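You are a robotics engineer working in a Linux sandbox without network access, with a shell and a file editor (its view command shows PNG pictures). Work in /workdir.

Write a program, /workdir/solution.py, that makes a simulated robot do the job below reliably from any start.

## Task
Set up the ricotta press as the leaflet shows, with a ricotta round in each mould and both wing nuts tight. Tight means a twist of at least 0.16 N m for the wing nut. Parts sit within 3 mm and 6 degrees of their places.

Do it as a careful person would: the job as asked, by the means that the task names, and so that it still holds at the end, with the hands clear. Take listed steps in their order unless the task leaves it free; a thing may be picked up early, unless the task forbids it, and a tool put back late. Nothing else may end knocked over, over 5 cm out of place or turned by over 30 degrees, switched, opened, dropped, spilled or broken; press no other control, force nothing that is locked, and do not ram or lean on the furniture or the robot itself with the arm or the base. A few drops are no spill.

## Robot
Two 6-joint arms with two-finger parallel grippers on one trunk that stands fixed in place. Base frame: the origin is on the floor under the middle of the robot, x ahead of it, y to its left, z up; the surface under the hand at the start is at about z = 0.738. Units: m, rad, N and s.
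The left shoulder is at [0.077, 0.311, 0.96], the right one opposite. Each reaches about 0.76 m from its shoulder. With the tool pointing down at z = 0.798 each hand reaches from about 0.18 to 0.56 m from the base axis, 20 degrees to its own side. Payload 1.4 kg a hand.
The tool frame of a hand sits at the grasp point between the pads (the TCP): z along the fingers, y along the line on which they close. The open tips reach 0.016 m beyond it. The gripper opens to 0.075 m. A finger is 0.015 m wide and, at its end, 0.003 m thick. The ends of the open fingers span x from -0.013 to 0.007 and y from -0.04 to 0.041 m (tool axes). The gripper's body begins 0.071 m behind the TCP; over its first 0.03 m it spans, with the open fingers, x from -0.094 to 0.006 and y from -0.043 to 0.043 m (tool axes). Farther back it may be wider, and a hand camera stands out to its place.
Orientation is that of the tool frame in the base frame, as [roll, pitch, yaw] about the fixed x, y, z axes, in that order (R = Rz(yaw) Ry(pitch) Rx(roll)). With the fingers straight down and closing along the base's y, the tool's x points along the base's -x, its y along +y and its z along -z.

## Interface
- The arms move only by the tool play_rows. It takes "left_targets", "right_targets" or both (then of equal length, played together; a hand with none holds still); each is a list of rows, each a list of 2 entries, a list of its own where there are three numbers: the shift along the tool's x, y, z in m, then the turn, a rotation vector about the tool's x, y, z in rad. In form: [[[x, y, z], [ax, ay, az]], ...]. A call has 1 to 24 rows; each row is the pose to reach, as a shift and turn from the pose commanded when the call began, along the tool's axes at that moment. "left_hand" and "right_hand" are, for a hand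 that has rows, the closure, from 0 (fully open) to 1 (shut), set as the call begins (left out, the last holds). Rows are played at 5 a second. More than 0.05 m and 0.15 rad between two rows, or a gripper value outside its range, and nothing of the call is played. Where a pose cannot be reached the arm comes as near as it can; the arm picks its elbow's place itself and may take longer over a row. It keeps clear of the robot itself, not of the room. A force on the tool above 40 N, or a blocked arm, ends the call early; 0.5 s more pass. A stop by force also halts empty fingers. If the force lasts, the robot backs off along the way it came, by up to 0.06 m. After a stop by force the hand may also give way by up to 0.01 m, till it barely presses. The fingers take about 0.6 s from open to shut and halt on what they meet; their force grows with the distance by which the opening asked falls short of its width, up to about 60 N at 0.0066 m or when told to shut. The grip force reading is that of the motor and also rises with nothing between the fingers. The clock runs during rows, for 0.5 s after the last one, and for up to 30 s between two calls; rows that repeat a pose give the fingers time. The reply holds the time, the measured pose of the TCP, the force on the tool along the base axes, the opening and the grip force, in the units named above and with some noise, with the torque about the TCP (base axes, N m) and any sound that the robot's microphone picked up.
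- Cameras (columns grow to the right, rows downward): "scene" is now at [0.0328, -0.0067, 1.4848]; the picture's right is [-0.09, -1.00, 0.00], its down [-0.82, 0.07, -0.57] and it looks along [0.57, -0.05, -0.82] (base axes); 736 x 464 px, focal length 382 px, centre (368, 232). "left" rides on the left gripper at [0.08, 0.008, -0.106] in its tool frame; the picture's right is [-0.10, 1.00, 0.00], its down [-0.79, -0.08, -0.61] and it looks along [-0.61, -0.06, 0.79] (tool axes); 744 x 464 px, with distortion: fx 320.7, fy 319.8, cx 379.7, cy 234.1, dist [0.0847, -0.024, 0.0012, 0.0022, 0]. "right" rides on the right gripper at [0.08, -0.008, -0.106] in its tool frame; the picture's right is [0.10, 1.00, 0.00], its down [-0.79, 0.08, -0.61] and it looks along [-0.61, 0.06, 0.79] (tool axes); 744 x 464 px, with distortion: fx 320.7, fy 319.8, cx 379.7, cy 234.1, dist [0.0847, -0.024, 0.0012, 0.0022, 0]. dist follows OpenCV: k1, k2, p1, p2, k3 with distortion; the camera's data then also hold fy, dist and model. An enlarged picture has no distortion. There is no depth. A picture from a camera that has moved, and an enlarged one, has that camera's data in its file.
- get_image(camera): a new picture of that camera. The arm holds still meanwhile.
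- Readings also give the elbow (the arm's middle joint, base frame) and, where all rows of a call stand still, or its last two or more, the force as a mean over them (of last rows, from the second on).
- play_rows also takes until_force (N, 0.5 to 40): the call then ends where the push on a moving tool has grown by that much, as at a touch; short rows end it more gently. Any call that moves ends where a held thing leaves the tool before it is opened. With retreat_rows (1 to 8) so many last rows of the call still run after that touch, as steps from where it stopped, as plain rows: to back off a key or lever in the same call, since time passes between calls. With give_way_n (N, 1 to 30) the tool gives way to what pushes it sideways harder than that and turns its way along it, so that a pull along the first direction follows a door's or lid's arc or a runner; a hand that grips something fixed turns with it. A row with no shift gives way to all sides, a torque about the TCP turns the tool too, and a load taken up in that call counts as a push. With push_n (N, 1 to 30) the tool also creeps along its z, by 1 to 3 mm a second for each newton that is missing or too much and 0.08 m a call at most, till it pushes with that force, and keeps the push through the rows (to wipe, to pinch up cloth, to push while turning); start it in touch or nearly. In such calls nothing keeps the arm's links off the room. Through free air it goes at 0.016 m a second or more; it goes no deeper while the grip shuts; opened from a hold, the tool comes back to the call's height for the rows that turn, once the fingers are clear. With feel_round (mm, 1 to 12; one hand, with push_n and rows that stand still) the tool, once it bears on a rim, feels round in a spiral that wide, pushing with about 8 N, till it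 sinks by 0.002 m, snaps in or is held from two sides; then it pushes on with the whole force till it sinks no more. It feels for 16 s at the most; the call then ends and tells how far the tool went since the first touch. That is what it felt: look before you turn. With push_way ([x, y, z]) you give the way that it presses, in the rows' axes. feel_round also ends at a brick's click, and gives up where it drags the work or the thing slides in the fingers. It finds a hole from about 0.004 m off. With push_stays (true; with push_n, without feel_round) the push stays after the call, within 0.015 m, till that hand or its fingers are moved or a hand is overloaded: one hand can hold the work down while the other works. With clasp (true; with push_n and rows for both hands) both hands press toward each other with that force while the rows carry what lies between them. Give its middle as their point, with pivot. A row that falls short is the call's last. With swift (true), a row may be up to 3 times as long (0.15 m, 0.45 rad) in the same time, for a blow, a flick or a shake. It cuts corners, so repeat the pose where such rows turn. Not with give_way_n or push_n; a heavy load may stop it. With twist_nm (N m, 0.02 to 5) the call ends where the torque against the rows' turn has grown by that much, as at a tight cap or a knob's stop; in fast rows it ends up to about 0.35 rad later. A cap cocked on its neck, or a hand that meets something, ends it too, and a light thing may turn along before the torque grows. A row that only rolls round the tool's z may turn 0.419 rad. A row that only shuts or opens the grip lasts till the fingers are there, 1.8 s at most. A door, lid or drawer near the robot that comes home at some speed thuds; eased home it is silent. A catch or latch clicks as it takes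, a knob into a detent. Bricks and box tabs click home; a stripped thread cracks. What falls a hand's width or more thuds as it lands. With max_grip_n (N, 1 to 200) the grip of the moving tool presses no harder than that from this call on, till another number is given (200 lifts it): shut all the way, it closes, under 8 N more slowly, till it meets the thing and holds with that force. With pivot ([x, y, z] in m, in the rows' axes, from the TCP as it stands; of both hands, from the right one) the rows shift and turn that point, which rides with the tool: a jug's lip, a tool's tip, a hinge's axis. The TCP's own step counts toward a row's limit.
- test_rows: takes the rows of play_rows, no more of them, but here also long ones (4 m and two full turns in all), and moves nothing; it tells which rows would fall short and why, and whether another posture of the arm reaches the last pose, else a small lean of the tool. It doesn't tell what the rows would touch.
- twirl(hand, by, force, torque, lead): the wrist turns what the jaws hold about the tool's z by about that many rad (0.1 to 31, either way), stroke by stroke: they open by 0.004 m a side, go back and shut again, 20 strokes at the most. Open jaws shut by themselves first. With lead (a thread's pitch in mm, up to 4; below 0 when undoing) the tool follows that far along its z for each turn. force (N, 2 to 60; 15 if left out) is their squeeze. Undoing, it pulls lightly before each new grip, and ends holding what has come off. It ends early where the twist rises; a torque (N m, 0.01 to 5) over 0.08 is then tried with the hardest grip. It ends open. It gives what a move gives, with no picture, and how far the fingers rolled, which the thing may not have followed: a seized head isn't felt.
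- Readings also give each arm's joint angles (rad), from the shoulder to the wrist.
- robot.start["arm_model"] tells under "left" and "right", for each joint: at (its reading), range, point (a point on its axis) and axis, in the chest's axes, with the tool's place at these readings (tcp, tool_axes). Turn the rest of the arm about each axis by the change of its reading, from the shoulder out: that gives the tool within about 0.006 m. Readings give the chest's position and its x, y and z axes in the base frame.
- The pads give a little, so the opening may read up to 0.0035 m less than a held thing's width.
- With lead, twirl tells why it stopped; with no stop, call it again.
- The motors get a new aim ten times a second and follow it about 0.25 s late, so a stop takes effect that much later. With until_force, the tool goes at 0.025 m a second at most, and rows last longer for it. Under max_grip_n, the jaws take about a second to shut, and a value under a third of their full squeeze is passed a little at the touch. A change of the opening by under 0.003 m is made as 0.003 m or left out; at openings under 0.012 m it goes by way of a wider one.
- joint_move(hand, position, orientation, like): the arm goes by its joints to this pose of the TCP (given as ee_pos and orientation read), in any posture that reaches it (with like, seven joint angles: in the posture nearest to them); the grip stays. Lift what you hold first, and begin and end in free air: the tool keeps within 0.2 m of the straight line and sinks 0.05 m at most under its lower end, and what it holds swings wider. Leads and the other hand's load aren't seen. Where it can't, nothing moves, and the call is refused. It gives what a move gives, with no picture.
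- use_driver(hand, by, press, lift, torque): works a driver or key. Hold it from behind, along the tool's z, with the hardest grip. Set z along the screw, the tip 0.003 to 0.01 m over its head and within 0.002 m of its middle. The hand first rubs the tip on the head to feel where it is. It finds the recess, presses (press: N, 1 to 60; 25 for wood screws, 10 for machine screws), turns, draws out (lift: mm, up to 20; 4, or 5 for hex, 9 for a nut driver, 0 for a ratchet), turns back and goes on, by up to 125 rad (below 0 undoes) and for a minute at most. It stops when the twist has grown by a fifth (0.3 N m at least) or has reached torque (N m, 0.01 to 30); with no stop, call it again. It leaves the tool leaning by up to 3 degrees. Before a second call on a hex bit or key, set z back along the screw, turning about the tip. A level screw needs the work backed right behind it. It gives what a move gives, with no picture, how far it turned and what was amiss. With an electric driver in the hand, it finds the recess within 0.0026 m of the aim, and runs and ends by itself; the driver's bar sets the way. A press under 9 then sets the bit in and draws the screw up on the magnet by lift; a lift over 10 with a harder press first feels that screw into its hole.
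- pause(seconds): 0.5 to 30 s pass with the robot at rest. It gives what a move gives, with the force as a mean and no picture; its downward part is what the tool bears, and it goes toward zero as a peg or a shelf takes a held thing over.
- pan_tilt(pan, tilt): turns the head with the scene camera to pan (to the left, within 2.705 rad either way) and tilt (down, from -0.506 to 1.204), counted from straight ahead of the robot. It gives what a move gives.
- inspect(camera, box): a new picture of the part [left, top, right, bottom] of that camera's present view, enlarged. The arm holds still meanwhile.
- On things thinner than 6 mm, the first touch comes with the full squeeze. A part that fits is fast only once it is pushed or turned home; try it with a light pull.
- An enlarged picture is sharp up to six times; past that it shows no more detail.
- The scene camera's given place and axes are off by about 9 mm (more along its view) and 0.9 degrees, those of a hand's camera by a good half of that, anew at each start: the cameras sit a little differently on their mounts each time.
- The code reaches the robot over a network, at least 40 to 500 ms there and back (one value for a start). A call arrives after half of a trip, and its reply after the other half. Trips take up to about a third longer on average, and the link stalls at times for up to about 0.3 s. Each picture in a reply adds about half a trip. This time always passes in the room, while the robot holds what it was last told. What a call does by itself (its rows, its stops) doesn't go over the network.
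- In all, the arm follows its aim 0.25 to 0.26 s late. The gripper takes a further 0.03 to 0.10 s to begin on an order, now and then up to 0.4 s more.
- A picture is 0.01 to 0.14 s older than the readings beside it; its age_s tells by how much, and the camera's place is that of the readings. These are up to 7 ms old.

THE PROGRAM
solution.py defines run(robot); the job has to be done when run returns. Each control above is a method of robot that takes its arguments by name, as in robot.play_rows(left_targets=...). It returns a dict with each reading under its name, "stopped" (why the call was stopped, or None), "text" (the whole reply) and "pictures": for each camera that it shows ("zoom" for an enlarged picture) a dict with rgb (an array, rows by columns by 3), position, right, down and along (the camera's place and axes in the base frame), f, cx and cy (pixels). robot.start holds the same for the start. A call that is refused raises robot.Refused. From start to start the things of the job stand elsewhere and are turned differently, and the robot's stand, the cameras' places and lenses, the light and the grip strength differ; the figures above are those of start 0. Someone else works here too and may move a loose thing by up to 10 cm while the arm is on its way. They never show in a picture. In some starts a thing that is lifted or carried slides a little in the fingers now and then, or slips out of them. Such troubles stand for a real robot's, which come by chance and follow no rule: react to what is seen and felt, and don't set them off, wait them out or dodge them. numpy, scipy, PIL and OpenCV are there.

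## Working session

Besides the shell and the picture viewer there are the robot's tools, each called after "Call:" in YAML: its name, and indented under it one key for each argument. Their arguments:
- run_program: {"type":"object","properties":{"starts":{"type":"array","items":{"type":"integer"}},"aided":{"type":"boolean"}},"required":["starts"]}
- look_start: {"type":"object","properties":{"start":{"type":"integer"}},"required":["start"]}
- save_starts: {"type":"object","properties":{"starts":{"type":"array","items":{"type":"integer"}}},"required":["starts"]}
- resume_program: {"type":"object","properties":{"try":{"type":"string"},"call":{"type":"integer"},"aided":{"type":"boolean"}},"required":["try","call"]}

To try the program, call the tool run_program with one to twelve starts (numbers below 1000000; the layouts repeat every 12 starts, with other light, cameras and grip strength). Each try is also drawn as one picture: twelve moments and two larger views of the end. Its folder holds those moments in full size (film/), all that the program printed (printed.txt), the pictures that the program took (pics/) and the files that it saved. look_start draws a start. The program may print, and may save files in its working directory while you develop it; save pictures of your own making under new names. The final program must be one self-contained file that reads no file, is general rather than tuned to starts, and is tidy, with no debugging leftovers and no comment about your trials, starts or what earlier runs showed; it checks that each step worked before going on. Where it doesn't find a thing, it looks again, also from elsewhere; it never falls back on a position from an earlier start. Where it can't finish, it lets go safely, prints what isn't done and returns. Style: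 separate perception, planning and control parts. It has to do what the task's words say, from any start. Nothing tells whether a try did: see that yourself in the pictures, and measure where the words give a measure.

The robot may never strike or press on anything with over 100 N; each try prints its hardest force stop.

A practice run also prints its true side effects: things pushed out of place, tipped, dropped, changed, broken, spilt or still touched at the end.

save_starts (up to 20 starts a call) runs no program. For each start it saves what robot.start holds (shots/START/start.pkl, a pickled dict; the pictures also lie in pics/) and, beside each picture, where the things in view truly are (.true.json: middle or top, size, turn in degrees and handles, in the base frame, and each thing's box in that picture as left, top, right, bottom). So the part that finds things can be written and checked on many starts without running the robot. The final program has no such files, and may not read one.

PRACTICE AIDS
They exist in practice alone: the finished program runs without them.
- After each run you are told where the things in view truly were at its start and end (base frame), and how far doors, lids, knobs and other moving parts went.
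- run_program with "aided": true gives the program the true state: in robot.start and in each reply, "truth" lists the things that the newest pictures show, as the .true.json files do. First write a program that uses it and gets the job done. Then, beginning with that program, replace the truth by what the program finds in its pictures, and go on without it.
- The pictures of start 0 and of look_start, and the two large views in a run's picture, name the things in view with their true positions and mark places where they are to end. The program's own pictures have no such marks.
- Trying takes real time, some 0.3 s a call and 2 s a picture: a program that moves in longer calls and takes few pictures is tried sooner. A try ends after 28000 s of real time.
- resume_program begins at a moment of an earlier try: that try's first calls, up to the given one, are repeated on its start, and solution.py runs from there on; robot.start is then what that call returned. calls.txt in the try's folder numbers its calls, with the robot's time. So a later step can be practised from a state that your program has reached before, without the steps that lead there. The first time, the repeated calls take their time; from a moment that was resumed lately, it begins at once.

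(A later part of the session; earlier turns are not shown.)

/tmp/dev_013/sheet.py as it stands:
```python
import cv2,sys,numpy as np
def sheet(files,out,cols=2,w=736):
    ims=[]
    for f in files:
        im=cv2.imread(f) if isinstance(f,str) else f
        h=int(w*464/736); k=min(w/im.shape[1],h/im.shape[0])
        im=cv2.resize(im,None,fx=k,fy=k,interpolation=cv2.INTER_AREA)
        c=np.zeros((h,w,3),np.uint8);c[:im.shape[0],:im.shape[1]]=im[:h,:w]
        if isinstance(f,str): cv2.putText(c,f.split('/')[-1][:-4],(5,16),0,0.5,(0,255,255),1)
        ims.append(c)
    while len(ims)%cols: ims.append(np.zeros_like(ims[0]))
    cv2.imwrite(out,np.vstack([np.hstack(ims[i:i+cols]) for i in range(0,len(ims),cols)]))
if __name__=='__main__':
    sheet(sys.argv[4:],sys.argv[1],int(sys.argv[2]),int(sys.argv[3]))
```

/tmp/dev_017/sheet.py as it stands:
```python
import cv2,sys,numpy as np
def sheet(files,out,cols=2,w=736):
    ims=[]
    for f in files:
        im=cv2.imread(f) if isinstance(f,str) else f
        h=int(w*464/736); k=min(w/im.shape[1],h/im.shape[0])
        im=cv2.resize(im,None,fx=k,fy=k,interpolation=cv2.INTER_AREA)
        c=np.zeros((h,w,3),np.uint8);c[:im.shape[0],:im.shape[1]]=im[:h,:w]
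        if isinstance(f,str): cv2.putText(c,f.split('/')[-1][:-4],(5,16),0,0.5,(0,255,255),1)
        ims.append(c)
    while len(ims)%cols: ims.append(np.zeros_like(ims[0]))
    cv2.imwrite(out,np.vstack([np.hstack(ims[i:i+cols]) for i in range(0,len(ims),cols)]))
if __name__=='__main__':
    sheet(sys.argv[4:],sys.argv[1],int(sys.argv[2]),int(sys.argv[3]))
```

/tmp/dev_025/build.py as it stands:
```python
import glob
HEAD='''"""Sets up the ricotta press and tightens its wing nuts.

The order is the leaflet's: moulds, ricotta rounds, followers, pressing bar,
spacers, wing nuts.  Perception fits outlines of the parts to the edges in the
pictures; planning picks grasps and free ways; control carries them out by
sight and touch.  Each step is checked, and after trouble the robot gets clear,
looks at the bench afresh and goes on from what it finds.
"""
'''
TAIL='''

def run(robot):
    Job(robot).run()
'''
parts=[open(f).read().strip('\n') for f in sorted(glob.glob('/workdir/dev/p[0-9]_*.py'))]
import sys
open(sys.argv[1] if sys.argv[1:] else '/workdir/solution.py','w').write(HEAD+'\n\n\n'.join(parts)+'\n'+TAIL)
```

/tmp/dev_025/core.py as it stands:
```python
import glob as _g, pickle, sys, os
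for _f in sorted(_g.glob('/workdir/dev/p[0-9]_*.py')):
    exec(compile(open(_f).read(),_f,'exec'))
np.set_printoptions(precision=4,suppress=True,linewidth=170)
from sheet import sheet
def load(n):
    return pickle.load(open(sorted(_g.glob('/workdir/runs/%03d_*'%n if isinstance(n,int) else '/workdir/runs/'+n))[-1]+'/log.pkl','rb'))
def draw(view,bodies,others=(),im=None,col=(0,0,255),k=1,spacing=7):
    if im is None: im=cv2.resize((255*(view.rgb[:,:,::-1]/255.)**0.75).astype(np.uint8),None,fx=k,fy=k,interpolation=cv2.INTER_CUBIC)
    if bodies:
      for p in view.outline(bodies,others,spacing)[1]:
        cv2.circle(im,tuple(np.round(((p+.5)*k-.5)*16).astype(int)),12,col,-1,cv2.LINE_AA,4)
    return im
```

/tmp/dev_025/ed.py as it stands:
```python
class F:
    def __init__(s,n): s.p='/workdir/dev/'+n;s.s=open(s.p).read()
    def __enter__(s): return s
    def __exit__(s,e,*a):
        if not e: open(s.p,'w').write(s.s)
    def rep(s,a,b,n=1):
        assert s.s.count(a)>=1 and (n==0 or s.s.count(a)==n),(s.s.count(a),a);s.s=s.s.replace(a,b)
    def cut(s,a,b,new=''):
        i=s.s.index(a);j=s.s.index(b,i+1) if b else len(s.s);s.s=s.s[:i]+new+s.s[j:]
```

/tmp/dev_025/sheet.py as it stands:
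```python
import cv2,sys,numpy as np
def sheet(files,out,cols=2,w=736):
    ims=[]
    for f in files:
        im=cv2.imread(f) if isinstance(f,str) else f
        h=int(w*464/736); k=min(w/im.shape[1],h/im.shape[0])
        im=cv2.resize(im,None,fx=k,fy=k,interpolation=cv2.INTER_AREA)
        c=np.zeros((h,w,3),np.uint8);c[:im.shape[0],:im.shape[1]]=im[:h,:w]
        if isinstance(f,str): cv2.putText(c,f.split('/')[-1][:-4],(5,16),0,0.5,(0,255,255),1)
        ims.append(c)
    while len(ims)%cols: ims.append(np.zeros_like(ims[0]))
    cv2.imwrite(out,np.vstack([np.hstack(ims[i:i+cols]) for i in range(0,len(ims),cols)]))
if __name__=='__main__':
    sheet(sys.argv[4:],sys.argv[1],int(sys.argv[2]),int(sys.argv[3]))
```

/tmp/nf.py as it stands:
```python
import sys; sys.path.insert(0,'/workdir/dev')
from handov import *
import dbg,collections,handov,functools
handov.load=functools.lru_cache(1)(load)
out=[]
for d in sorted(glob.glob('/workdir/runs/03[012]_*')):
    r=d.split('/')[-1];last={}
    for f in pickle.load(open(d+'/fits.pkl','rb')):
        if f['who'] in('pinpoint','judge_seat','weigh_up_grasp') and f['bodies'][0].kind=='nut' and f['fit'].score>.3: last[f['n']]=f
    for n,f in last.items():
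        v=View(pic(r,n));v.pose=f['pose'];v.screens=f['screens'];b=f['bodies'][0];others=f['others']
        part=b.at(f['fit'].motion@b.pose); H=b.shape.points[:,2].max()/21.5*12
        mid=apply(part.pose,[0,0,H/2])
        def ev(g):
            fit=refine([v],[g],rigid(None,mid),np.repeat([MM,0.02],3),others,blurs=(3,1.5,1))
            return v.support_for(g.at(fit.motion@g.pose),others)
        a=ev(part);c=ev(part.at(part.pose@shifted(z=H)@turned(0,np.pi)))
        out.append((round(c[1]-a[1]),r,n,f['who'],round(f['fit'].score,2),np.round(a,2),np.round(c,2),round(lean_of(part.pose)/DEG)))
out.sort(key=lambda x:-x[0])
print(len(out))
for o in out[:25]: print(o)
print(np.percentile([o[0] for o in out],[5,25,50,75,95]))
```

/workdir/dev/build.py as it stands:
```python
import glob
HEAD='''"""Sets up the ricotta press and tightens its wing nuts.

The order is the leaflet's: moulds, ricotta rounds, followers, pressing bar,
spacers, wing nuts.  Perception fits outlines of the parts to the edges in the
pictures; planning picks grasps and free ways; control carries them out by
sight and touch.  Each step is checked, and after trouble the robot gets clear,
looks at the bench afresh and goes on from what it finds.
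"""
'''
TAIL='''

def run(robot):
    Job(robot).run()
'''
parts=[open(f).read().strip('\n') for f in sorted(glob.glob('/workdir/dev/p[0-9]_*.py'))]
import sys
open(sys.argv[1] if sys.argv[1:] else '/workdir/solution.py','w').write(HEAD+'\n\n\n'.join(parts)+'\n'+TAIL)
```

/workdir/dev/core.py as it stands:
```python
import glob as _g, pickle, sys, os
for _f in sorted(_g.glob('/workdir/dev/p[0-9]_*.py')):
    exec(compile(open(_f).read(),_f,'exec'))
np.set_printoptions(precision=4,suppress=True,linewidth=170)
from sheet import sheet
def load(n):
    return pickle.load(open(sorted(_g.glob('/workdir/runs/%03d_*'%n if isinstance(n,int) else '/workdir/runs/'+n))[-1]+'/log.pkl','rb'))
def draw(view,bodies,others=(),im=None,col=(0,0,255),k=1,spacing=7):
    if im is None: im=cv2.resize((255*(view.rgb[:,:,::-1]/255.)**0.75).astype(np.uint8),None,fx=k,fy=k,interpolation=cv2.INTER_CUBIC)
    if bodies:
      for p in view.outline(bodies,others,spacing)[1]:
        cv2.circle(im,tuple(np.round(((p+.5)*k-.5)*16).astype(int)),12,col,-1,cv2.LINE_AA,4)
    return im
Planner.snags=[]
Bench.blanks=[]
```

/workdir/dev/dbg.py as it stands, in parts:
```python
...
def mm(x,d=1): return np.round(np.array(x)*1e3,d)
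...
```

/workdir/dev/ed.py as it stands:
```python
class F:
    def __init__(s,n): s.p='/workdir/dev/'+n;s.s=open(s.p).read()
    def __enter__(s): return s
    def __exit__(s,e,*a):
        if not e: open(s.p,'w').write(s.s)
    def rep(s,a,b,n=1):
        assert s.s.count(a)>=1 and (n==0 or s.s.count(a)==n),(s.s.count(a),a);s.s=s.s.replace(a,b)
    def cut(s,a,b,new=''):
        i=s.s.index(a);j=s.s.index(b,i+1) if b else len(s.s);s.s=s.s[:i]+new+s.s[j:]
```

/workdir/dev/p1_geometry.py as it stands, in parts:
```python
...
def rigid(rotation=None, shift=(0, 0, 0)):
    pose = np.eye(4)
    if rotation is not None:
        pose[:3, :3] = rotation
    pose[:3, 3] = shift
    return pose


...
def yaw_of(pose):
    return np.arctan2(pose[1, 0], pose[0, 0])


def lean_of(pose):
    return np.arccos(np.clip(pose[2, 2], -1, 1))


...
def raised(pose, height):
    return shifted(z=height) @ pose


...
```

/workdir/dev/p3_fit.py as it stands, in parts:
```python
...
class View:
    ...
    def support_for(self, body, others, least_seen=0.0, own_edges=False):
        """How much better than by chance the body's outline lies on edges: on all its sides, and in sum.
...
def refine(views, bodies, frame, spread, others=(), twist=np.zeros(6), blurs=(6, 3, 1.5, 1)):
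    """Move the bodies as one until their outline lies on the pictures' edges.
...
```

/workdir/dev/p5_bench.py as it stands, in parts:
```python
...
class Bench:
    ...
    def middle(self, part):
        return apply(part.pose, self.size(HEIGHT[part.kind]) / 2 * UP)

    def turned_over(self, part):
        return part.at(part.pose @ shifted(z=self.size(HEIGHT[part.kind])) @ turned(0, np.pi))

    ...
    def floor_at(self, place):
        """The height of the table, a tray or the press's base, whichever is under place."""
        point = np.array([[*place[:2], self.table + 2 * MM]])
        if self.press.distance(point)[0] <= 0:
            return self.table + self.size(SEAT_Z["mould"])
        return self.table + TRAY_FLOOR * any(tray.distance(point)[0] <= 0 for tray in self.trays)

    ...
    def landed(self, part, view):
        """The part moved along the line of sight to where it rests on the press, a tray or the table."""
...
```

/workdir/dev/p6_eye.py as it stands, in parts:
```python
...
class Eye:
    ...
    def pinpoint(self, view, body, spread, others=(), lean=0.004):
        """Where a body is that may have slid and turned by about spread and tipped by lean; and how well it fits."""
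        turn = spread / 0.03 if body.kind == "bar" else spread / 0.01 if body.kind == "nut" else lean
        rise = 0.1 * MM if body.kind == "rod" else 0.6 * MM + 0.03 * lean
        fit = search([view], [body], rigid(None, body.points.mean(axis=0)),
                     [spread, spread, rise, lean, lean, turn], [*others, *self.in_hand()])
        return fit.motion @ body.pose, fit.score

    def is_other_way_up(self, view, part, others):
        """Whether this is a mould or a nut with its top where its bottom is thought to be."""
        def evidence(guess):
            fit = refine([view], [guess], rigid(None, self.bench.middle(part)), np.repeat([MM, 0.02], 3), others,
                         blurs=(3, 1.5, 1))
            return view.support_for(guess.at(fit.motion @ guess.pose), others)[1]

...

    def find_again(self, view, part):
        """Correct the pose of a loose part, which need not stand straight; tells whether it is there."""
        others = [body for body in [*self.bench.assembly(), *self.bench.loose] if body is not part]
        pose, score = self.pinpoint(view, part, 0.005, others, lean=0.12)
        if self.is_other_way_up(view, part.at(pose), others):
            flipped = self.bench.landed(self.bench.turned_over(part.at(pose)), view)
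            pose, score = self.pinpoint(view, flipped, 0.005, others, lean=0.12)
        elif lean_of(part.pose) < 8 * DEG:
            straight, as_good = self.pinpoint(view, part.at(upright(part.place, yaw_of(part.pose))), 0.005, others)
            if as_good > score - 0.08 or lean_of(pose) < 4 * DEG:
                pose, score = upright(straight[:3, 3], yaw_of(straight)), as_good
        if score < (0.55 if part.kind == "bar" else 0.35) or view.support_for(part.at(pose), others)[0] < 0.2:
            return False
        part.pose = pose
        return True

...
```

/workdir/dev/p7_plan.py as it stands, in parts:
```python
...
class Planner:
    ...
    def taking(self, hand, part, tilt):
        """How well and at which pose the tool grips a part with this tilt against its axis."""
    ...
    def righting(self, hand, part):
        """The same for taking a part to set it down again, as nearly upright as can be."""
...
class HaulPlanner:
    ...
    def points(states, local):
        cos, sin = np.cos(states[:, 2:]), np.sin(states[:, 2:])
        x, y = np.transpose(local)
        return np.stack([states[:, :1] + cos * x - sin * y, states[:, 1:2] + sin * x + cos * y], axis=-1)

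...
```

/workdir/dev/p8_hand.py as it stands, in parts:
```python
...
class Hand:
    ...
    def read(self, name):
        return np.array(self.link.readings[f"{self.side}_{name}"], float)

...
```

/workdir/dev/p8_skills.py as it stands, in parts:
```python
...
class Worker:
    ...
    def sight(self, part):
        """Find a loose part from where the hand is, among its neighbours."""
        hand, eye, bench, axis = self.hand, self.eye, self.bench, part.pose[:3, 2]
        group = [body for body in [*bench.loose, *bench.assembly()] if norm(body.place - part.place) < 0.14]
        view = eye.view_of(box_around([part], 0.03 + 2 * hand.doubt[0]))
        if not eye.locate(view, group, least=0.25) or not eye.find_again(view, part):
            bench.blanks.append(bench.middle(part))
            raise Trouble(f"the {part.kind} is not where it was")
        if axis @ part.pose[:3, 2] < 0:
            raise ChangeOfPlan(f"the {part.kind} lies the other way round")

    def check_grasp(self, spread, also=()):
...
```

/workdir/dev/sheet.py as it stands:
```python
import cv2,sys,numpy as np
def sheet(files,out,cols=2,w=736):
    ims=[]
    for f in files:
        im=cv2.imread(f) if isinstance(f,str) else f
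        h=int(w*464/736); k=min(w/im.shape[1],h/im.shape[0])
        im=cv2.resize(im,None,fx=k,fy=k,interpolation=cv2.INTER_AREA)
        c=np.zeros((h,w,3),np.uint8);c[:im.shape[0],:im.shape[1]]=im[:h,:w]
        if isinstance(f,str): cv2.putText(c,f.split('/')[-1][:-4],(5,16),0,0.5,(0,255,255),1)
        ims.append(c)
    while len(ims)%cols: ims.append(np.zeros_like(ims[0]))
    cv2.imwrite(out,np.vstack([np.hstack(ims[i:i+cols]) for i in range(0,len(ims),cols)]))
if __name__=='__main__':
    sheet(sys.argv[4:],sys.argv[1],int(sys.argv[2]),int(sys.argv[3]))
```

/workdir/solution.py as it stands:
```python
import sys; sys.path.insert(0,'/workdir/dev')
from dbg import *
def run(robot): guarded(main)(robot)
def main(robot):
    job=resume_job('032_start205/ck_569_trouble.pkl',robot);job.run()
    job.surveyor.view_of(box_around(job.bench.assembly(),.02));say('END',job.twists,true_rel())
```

View /workdir/runs/033_start205/film.png

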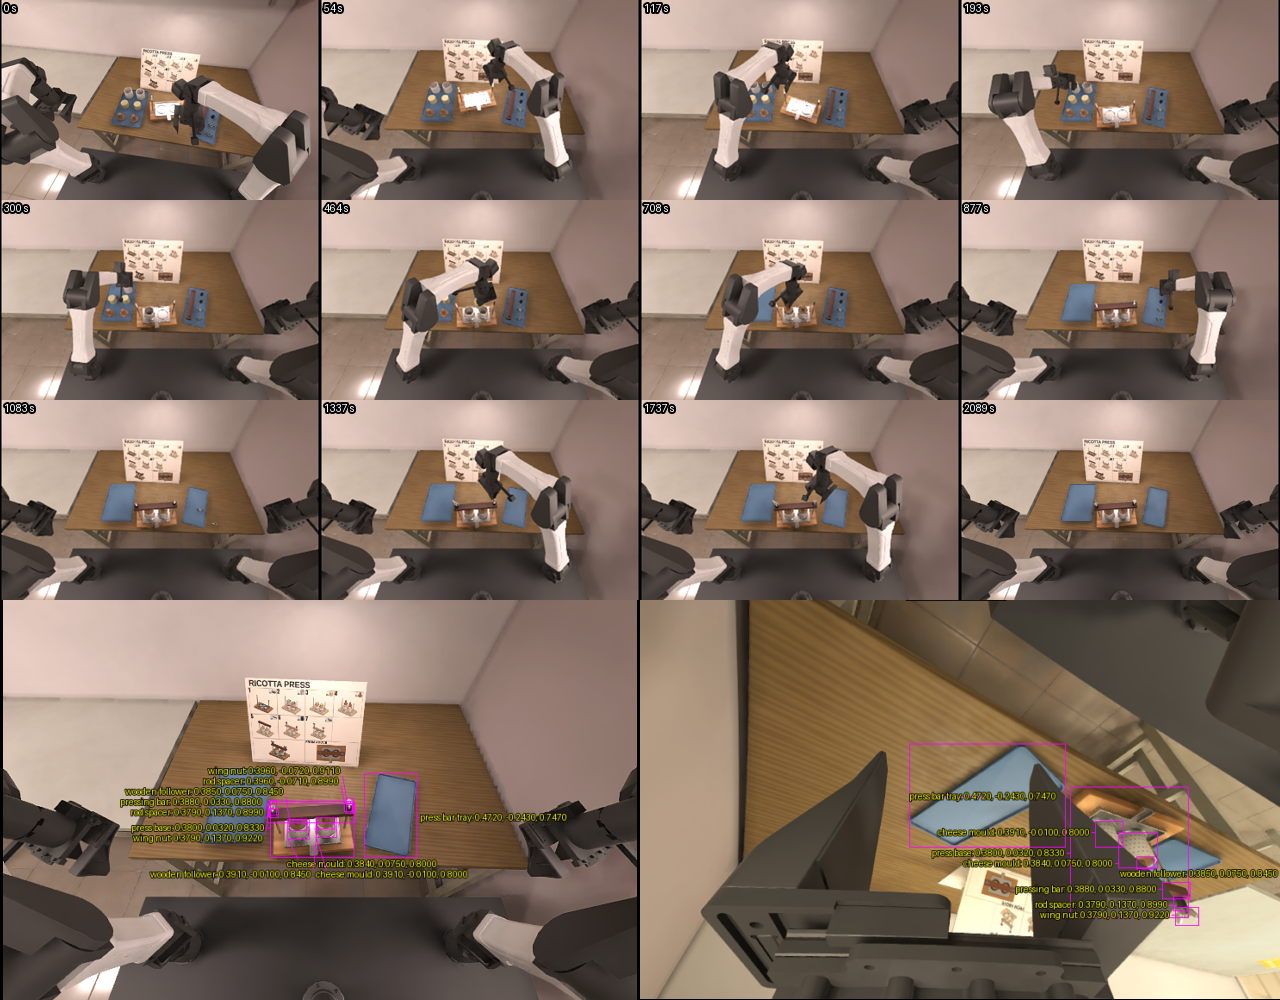

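```bash
cd /workdir && ls runs/033_start205/ck*; /tmp/L 033_start205 13 18;  /tmp/L 033_start205 149 162; cat > /tmp/t1.py <<'E'
import sys; sys.path.insert(0,'/workdir/dev')
from dbg import *
import glob
j=pickle.load(open(sorted(glob.glob('/workdir/runs/033_start205/ck_58*trouble.pkl'))[0],'rb'))
b=j.bench
for p in b.loose: print(p.kind,mm(p.place),lean_of(p.pose)/DEG,yaw_of(p.pose)/DEG,mm(p.points[:,2].min()),mm(b.table))
for p in b.loose:
  h=j.workers[1].hand
  print([(int(t),round(j.planner.taking(h,p,t*DEG)[0],2)) for t in np.arange(-180,180,10)])
  print(j.planner.righting(h,p)[0])
E
python3 /tmp/t1.py
```

```text
runs/033_start205/ck_582_ready.pkl
runs/033_start205/ck_586_trouble.pkl
runs/033_start205/ck_600_ready.pkl
runs/033_start205/ck_624_trouble.pkl
runs/033_start205/ck_638_ready.pkl
runs/033_start205/ck_704_nut.pkl
runs/033_start205/ck_709_trouble.pkl
runs/033_start205/ck_718_ready.pkl
runs/033_start205/ck_763_nut.pkl
 13 parts ['n', 'n'] 2 250
 13 truth []
 13 >> work
 13 >> install nut
 13 choose right [ 329. -352. 724.] lean 0 end 1 [-91. 32.]
 13 >> take
 16 settle [-0.6 0.1 -0.1] [-0.2 -0.1 0.1]
 17 fit locate nut 2 sc 0.49 n 126 cost 10.8 [ 11.6 -10.8 10.6] [-0.9 -0.9 -7.2]
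 17 fit pinpoint nut 1 sc 0.48 n 122 cost 0.1 [-0. -0. -0.1] [ -0. 0.1 -10.2]
 17 fit pinpoint nut 1 sc 0.52 n 85 cost 11.4 [ 1.5 -11.3 -10.3] [-1.3 -0.2 0.7]
 17 >> install nut
 17 TROUBLE a nut lies where it cannot be gripped ['work', 'install', 'fetch', 'choose']
 149 parts ['n'] 2 258
 149 truth []
 149 >> work
 149 >> install nut
 149 choose right [ 329. -352. 724.] lean 0 end -1 [-91. 8.]
 149 >> take
 152 settle [-0.2 -0.3 1.2] [ 0.1 0.1 -0. ]
 153 fit locate nut 1 sc 0.50 n 117 cost 3.6 [ 0.7 -0.7 0.2] [-0.2 -1.5 -4.1]
 153 fit pinpoint nut 1 sc 0.51 n 117 cost 0.0 [-0. 0.3 0.6] [-0.3 -0. 0.1]
 153 fit pinpoint nut 1 sc 0.50 n 117 cost 0.0 [-0. 0.1 0.1] [-0. -0. -0.]
 154 settle [-0.5 -1.4 -1.1] [ 0.1 0.3 -0.2]
 155 fit locate nut 1 sc 0.51 n 135 cost 0.3 [-0.7 2.4 0.9] [ 0. 0. -0.1]
 155 fit pinpoint nut 1 sc 0.51 n 135 cost 0.0 [-0. 0.1 0.1] [-0.1 0. -0. ]
 155 fit pinpoint nut 1 sc 0.51 n 135 cost 0.0 [-0. 0.1 0.1] [-0. 0. -0.]
 158 close_in [0.1 0.5 0.9] strain [-2.4 2. -1.7]
 160 took nut width 18.7 expected 18.9 true [] grasp [ 1.8 0. 18.9 -0.1 -172. -0. ]
 162 fit weigh_up_grasp nut 1 sc 0.47 n 250 cost 0.9 [ 0.5 -0.1 0.3] [-0.3 -1.1 -0.5]
 162 >> put -1
 162 >> approach_press
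nut [ 425.9 -268.9  728.1] 6.388486463279345e-05 -106.10082111359645 728.1 724.1
nut [ 329.1 -351.7  736.5] 178.72407440302166 -100.7391790104891 713.4 724.1
[(-180, -9.0), (-170, -9.0), (-160, -9.0), (-150, -9.0), (-140, -9.0), (-130, -9.0), (-120, -9.0), (-110, -9.0), (-100, -9.0), (-90, -9.0), (-80, -9.0), (-70, -9.0), (-60, -9.0), (-50, np.float64(-1.04)), (-40, np.float64(-1.0)), (-30, np.float64(0.59)), (-20, np.float64(0.71)), (-10, np.float64(0.71)), (0, np.float64(0.71)), (10, np.float64(0.73)), (20, np.float64(0.74)), (30, np.float64(0.75)), (40, np.float64(0.76)), (50, np.float64(0.13)), (60, -9.0), (70, -9.0), (80, -9.0), (90, -9.0), (100, -9.0), (110, -9.0), (120, -9.0), (130, -9.0), (140, -9.0), (150, -9.0), (160, -9.0), (170, -9.0)]
3.5
[(-180, np.float64(-1.01)), (-170, np.float64(-1.02)), (-160, np.float64(-1.02)), (-150, np.float64(-1.03)), (-140, np.float64(-1.03)), (-130, np.float64(-1.03)), (-120, -9.0), (-110, -9.0), (-100, -9.0), (-90, -9.0), (-80, -9.0), (-70, -9.0), (-60, -9.0), (-50, -9.0), (-40, -9.0), (-30, -9.0), (-20, -9.0), (-10, -9.0), (0, -9.0), (10, -9.0), (20, -9.0), (30, -9.0), (40, -9.0), (50, -9.0), (60, -9.0), (70, -9.0), (80, -9.0), (90, -9.0), (100, -9.0), (110, -9.0), (120, -9.0), (130, np.float64(-1.1)), (140, np.float64(-1.04)), (150, np.float64(-1.02)), (160, np.float64(-1.02)), (170, np.float64(-1.02))]
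-9.0
```

```bash
cd /workdir && sed -e "s#03\[012\]_\*#033_*#" -e 's/out\[:25\]/sorted(out,key=lambda o:o[2])[:40]/' /tmp/nf.py > /tmp/nf2.py && python3 /tmp/nf2.py; cd runs/033_start205/fit; python3 ../../../dev/sheet.py /tmp/a.png 3 500 0017.jpg 0153.jpg 0155.jpg 0162.jpg 0194.jpg 0200.jpg
```

```text
13
(-20, '033_start205', 17, 'pinpoint', 0.52, array([ 0.48, 49.73]), array([ 0.32, 30.23]), 179)
(-16, '033_start205', 55, 'pinpoint', 0.55, array([ 0.52, 53.54]), array([ 0.34, 37.33]), 173)
(-33, '033_start205', 93, 'pinpoint', 0.51, array([ 0.43, 47.99]), array([ 0.25, 15.11]), 0)
(-31, '033_start205', 95, 'pinpoint', 0.46, array([ 0.43, 49.11]), array([ 0.28, 17.83]), 0)
(-79, '033_start205', 102, 'weigh_up_grasp', 0.49, array([ 0.45, 90.82]), array([ 0.19, 11.77]), 2)
(-73, '033_start205', 110, 'weigh_up_grasp', 0.52, array([ 0.51, 81.94]), array([0.19, 8.87]), 0)
(-65, '033_start205', 135, 'judge_seat', 0.57, array([  0.54, 117.97]), array([ 0.32, 53.17]), 2)
(-16, '033_start205', 140, 'pinpoint', 0.51, array([ 0.51, 51.76]), array([ 0.34, 36.06]), 179)
(-1, '033_start205', 153, 'pinpoint', 0.5, array([ 0.42, 42.34]), array([ 0.49, 41.31]), 0)
(-6, '033_start205', 155, 'pinpoint', 0.51, array([ 0.43, 51.9 ]), array([ 0.46, 45.96]), 0)
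(-8, '033_start205', 162, 'weigh_up_grasp', 0.47, array([ 0.4 , 87.72]), array([ 0.44, 79.34]), 0)
(-1, '033_start205', 170, 'weigh_up_grasp', 0.5, array([ 0.4 , 78.58]), array([ 0.5 , 78.04]), 1)
(-23, '033_start205', 194, 'judge_seat', 0.53, array([  0.48, 109.23]), array([ 0.52, 85.87]), 1)
[-75.4 -33.  -20.   -8.   -1. ]
```

View /tmp/a.png

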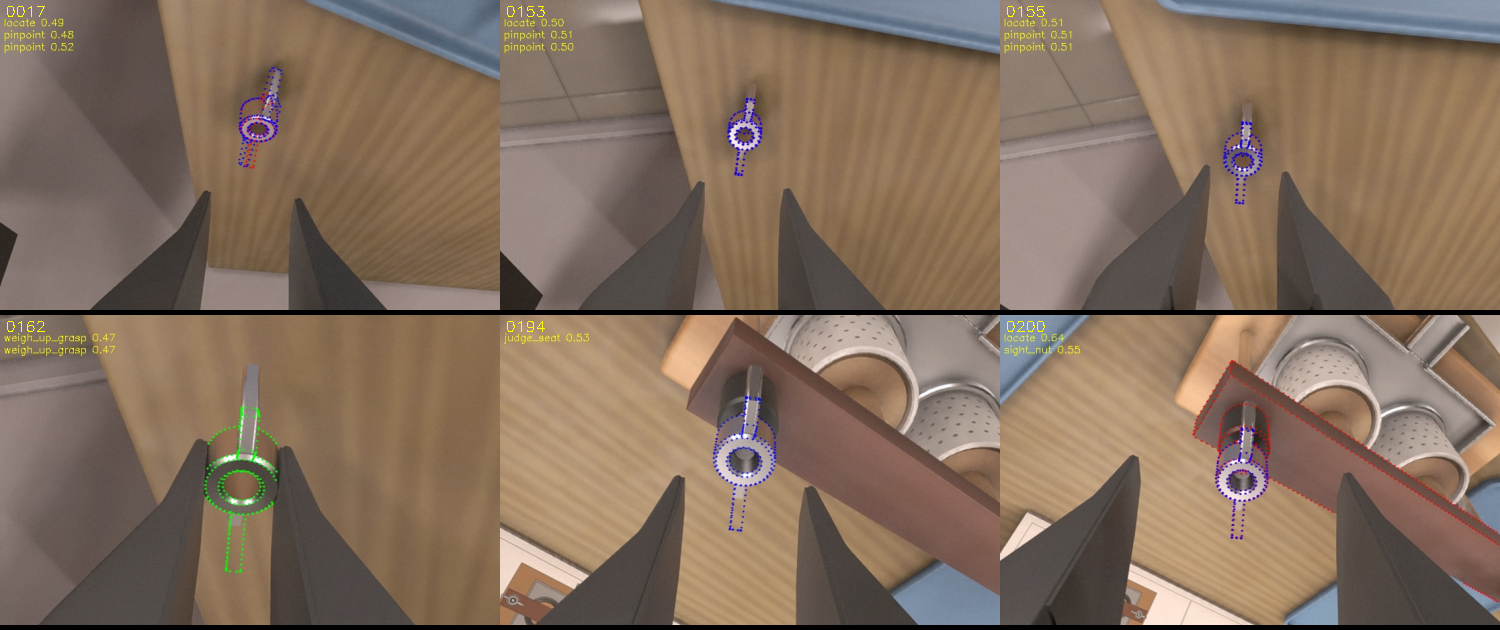

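```bash
cd /workdir && sed -e "s#03\[012\]_\*#03[0123]_*#" -e 's/round(c\[1\]-a\[1\])/round(c[0]-a[0],3)/' /tmp/nf.py > /tmp/nf3.py && python3 /tmp/nf3.py | cut -c1-120
```

```text
276
(0.176, '032_start205', 605, 'weigh_up_grasp', 0.39, array([ 0.3 , 37.39]), array([ 0.47, 62.81]), 1)
(0.171, '032_start205', 633, 'judge_seat', 0.47, array([ 0.39, 80.12]), array([ 0.56, 99.97]), 2)
(0.137, '032_start205', 590, 'pinpoint', 0.48, array([ 0.4 , 50.12]), array([ 0.54, 60.17]), 0)
(0.13, '032_start205', 587, 'pinpoint', 0.45, array([ 0.32, 28.83]), array([ 0.45, 42.91]), 0)
(0.125, '032_start205', 597, 'weigh_up_grasp', 0.42, array([ 0.35, 65.97]), array([ 0.48, 99.72]), 1)
(0.095, '033_start205', 170, 'weigh_up_grasp', 0.5, array([ 0.4 , 78.58]), array([ 0.5 , 78.04]), 1)
(0.065, '033_start205', 153, 'pinpoint', 0.5, array([ 0.42, 42.34]), array([ 0.49, 41.31]), 0)
(0.041, '033_start205', 162, 'weigh_up_grasp', 0.47, array([ 0.4 , 87.72]), array([ 0.44, 79.34]), 0)
(0.035, '033_start205', 194, 'judge_seat', 0.53, array([  0.48, 109.23]), array([ 0.52, 85.87]), 1)
(0.027, '033_start205', 155, 'pinpoint', 0.51, array([ 0.43, 51.9 ]), array([ 0.46, 45.96]), 0)
(-0.05, '030_start190', 569, 'pinpoint', 0.54, array([ 0.42, 39.25]), array([ 0.37, 27.41]), 0)
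(-0.075, '030_start189', 562, 'pinpoint', 0.53, array([ 0.48, 44.8 ]), array([ 0.4 , 33.34]), 0)
(-0.086, '030_start193', 629, 'pinpoint', 0.5, array([ 0.45, 44.1 ]), array([ 0.36, 29.26]), 0)
(-0.096, '030_start186', 605, 'pinpoint', 0.51, array([ 0.45, 47.12]), array([ 0.36, 24.95]), 0)
(-0.096, '030_start187', 687, 'pinpoint', 0.51, array([ 0.46, 43.43]), array([ 0.36, 26.76]), 0)
(-0.099, '031_start179', 735, 'pinpoint', 0.47, array([ 0.42, 46.55]), array([ 0.32, 22.47]), 0)
(-0.099, '032_start205', 638, 'pinpoint', 0.5, array([ 0.46, 51.41]), array([ 0.36, 30.84]), 0)
(-0.117, '031_start176', 958, 'pinpoint', 0.53, array([ 0.47, 47.82]), array([ 0.36, 27.5 ]), 0)
(-0.12, '030_start192', 557, 'pinpoint', 0.57, array([ 0.53, 49.21]), array([ 0.41, 29.24]), 0)
(-0.124, '030_start185', 636, 'pinpoint', 0.52, array([ 0.43, 38.44]), array([ 0.31, 17.95]), 0)
(-0.124, '031_start198', 941, 'pinpoint', 0.56, array([ 0.48, 48.16]), array([ 0.36, 25.97]), 0)
(-0.127, '030_start182', 627, 'pinpoint', 0.57, array([ 0.51, 51.73]), array([ 0.38, 28.97]), 0)
(-0.127, '030_start188', 622, 'pinpoint', 0.58, array([ 0.44, 40.32]), array([ 0.31, 17.94]), 0)
(-0.129, '030_start187', 641, 'pinpoint', 0.54, array([ 0.51, 59.69]), array([ 0.39, 33.21]), 0)
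(-0.129, '030_start187', 689, 'pinpoint', 0.56, array([ 0.49, 57.18]), array([ 0.36, 27.88]), 0)
[-0.3365 -0.2833 -0.25   -0.199  -0.096 ]
```

```bash
cd /workdir/dev && python3 - <<'E'
from ed import F
with F('p6_eye.py') as f:
    f.cut('        def evidence(guess):','    def find_again','''        def support(guess):
            fit = refine([view], [guess], rigid(None, self.bench.middle(part)), np.repeat([MM, 0.02], 3), others,
                         blurs=(3, 1.5, 1))
            return view.support_for(guess.at(fit.motion @ guess.pose), others)

        if part.kind not in ("mould", "nut"):
            return False
        as_thought, flipped = support(part), support(self.bench.turned_over(part))
        return flipped[0] > as_thought[0] + 0.025 if part.kind == "nut" else flipped[1] > as_thought[1] + 15

''')
    f.rep('''            flipped = self.bench.landed(self.bench.turned_over(part.at(pose)), view)
            pose, score = self.pinpoint(view, flipped, 0.005, others, lean=0.12)
''','''            pose, score = self.pinpoint(view, self.bench.turned_over(part.at(pose)), 0.005, others, lean=0.12)
''')
with F('p8_skills.py') as f:
    f.rep('''        if axis @ part.pose[:3, 2] < 0:
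''','''        if axis @ part.pose[:3, 2] < 0:
            part.pose = raised(part.pose, max(bench.floor_at(part.place) - part.points[:, 2].min(), 0))
''')
E
sed -n 66,95p p6_eye.py
```

```text
        """Where a body is that may have slid and turned by about spread and tipped by lean; and how well it fits."""
        turn = spread / 0.03 if body.kind == "bar" else spread / 0.01 if body.kind == "nut" else lean
        rise = 0.1 * MM if body.kind == "rod" else 0.6 * MM + 0.03 * lean
        fit = search([view], [body], rigid(None, body.points.mean(axis=0)),
                     [spread, spread, rise, lean, lean, turn], [*others, *self.in_hand()])
        return fit.motion @ body.pose, fit.score

    def is_other_way_up(self, view, part, others):
        """Whether this is a mould or a nut with its top where its bottom is thought to be."""
        def support(guess):
            fit = refine([view], [guess], rigid(None, self.bench.middle(part)), np.repeat([MM, 0.02], 3), others,
                         blurs=(3, 1.5, 1))
            return view.support_for(guess.at(fit.motion @ guess.pose), others)

        if part.kind not in ("mould", "nut"):
            return False
        as_thought, flipped = support(part), support(self.bench.turned_over(part))
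        return flipped[0] > as_thought[0] + 0.025 if part.kind == "nut" else flipped[1] > as_thought[1] + 15

    def find_again(self, view, part):
        """Correct the pose of a loose part, which need not stand straight; tells whether it is there."""
        others = [body for body in [*self.bench.assembly(), *self.bench.loose] if body is not part]
        pose, score = self.pinpoint(view, part, 0.005, others, lean=0.12)
        if self.is_other_way_up(view, part.at(pose), others):
            pose, score = self.pinpoint(view, self.bench.turned_over(part.at(pose)), 0.005, others, lean=0.12)
        elif lean_of(part.pose) < 8 * DEG:
            straight, as_good = self.pinpoint(view, part.at(upright(part.place, yaw_of(part.pose))), 0.005, others)
            if as_good > score - 0.08 or lean_of(pose) < 4 * DEG:
                pose, score = upright(straight[:3, 3], yaw_of(straight)), as_good
        if score < (0.55 if part.kind == "bar" else 0.35) or view.support_for(part.at(pose), others)[0] < 0.2:
```

Call:
resume_program:
  try: "032_start205"
  call: 569
  aided: true

```text
start 205: the program ran to its end; ended at 2221 s after 586 calls; force stops 0; side effects: none; picture: runs/034_start205/film.png
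truly, at the start (base frame, m): press base middle [0.501, 0.029, 0.833], turned -78.0 degrees; cheese mould middle [0.606, 0.34, 0.777], turned -90.0 degrees; ricotta round middle [0.507, 0.34, 0.768], turned -90.0 degrees; wooden follower middle [0.408, 0.34, 0.772], turned -90.0 degrees; rod spacer middle [0.499, -0.281, 0.755], turned -106.0 degrees; cheese mould middle [0.606, 0.247, 0.777], turned -90.0 degrees; ricotta round middle [0.507, 0.247, 0.768], turned -90.0 degrees; wooden follower middle [0.408, 0.247, 0.772], turned -90.0 degrees; pressing bar middle [0.481, -0.21, 0.753], turned -16.0 degrees; wing nut middle [0.43, -0.261, 0.757], turned -106.0 degrees; wing nut middle [0.366, -0.242, 0.757], turned -106.0 degrees; press bar tray middle [0.472, -0.243, 0.747], turned -106.0 degrees; curd tray middle [0.507, 0.293, 0.747], turned -90.0 degrees
truly, at the end (base frame, m): press base middle [0.381, 0.032, 0.833], turned -85.0 degrees; cheese mould middle [0.385, 0.075, 0.8], turned -30.0 degrees; wooden follower middle [0.385, 0.075, 0.845], turned -126.0 degrees; rod spacer middle [0.397, -0.072, 0.899], turned -73.0 degrees; cheese mould middle [0.391, -0.01, 0.8], turned -156.0 degrees; wooden follower middle [0.392, -0.01, 0.845], turned -36.0 degrees; rod spacer middle [0.379, 0.138, 0.899], turned -29.0 degrees; pressing bar middle [0.388, 0.033, 0.88], turned 95.0 degrees; wing nut middle [0.379, 0.137, 0.922], turned 22.0 degrees; wing nut middle [0.397, -0.072, 0.922], turned 177.0 degrees; press bar tray middle [0.472, -0.243, 0.747], turned -106.0 degrees; curd tray middle [0.507, 0.293, 0.747], turned -90.0 degrees
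Done: the press is set up; twists on the nuts 0.40 and 0.30 N m.
```

```bash
cd /workdir && python3 dev/build.py && python3 -c "import ast;ast.parse(open('solution.py').read())" && (python3 -m pyflakes solution.py 2>&1 | head) ; cp solution.py dev/cand_035.py; wc -l solution.py; awk 'length>120' solution.py | wc -l
```

```text
python3.13: No module named pyflakes
2364 solution.py
2
```

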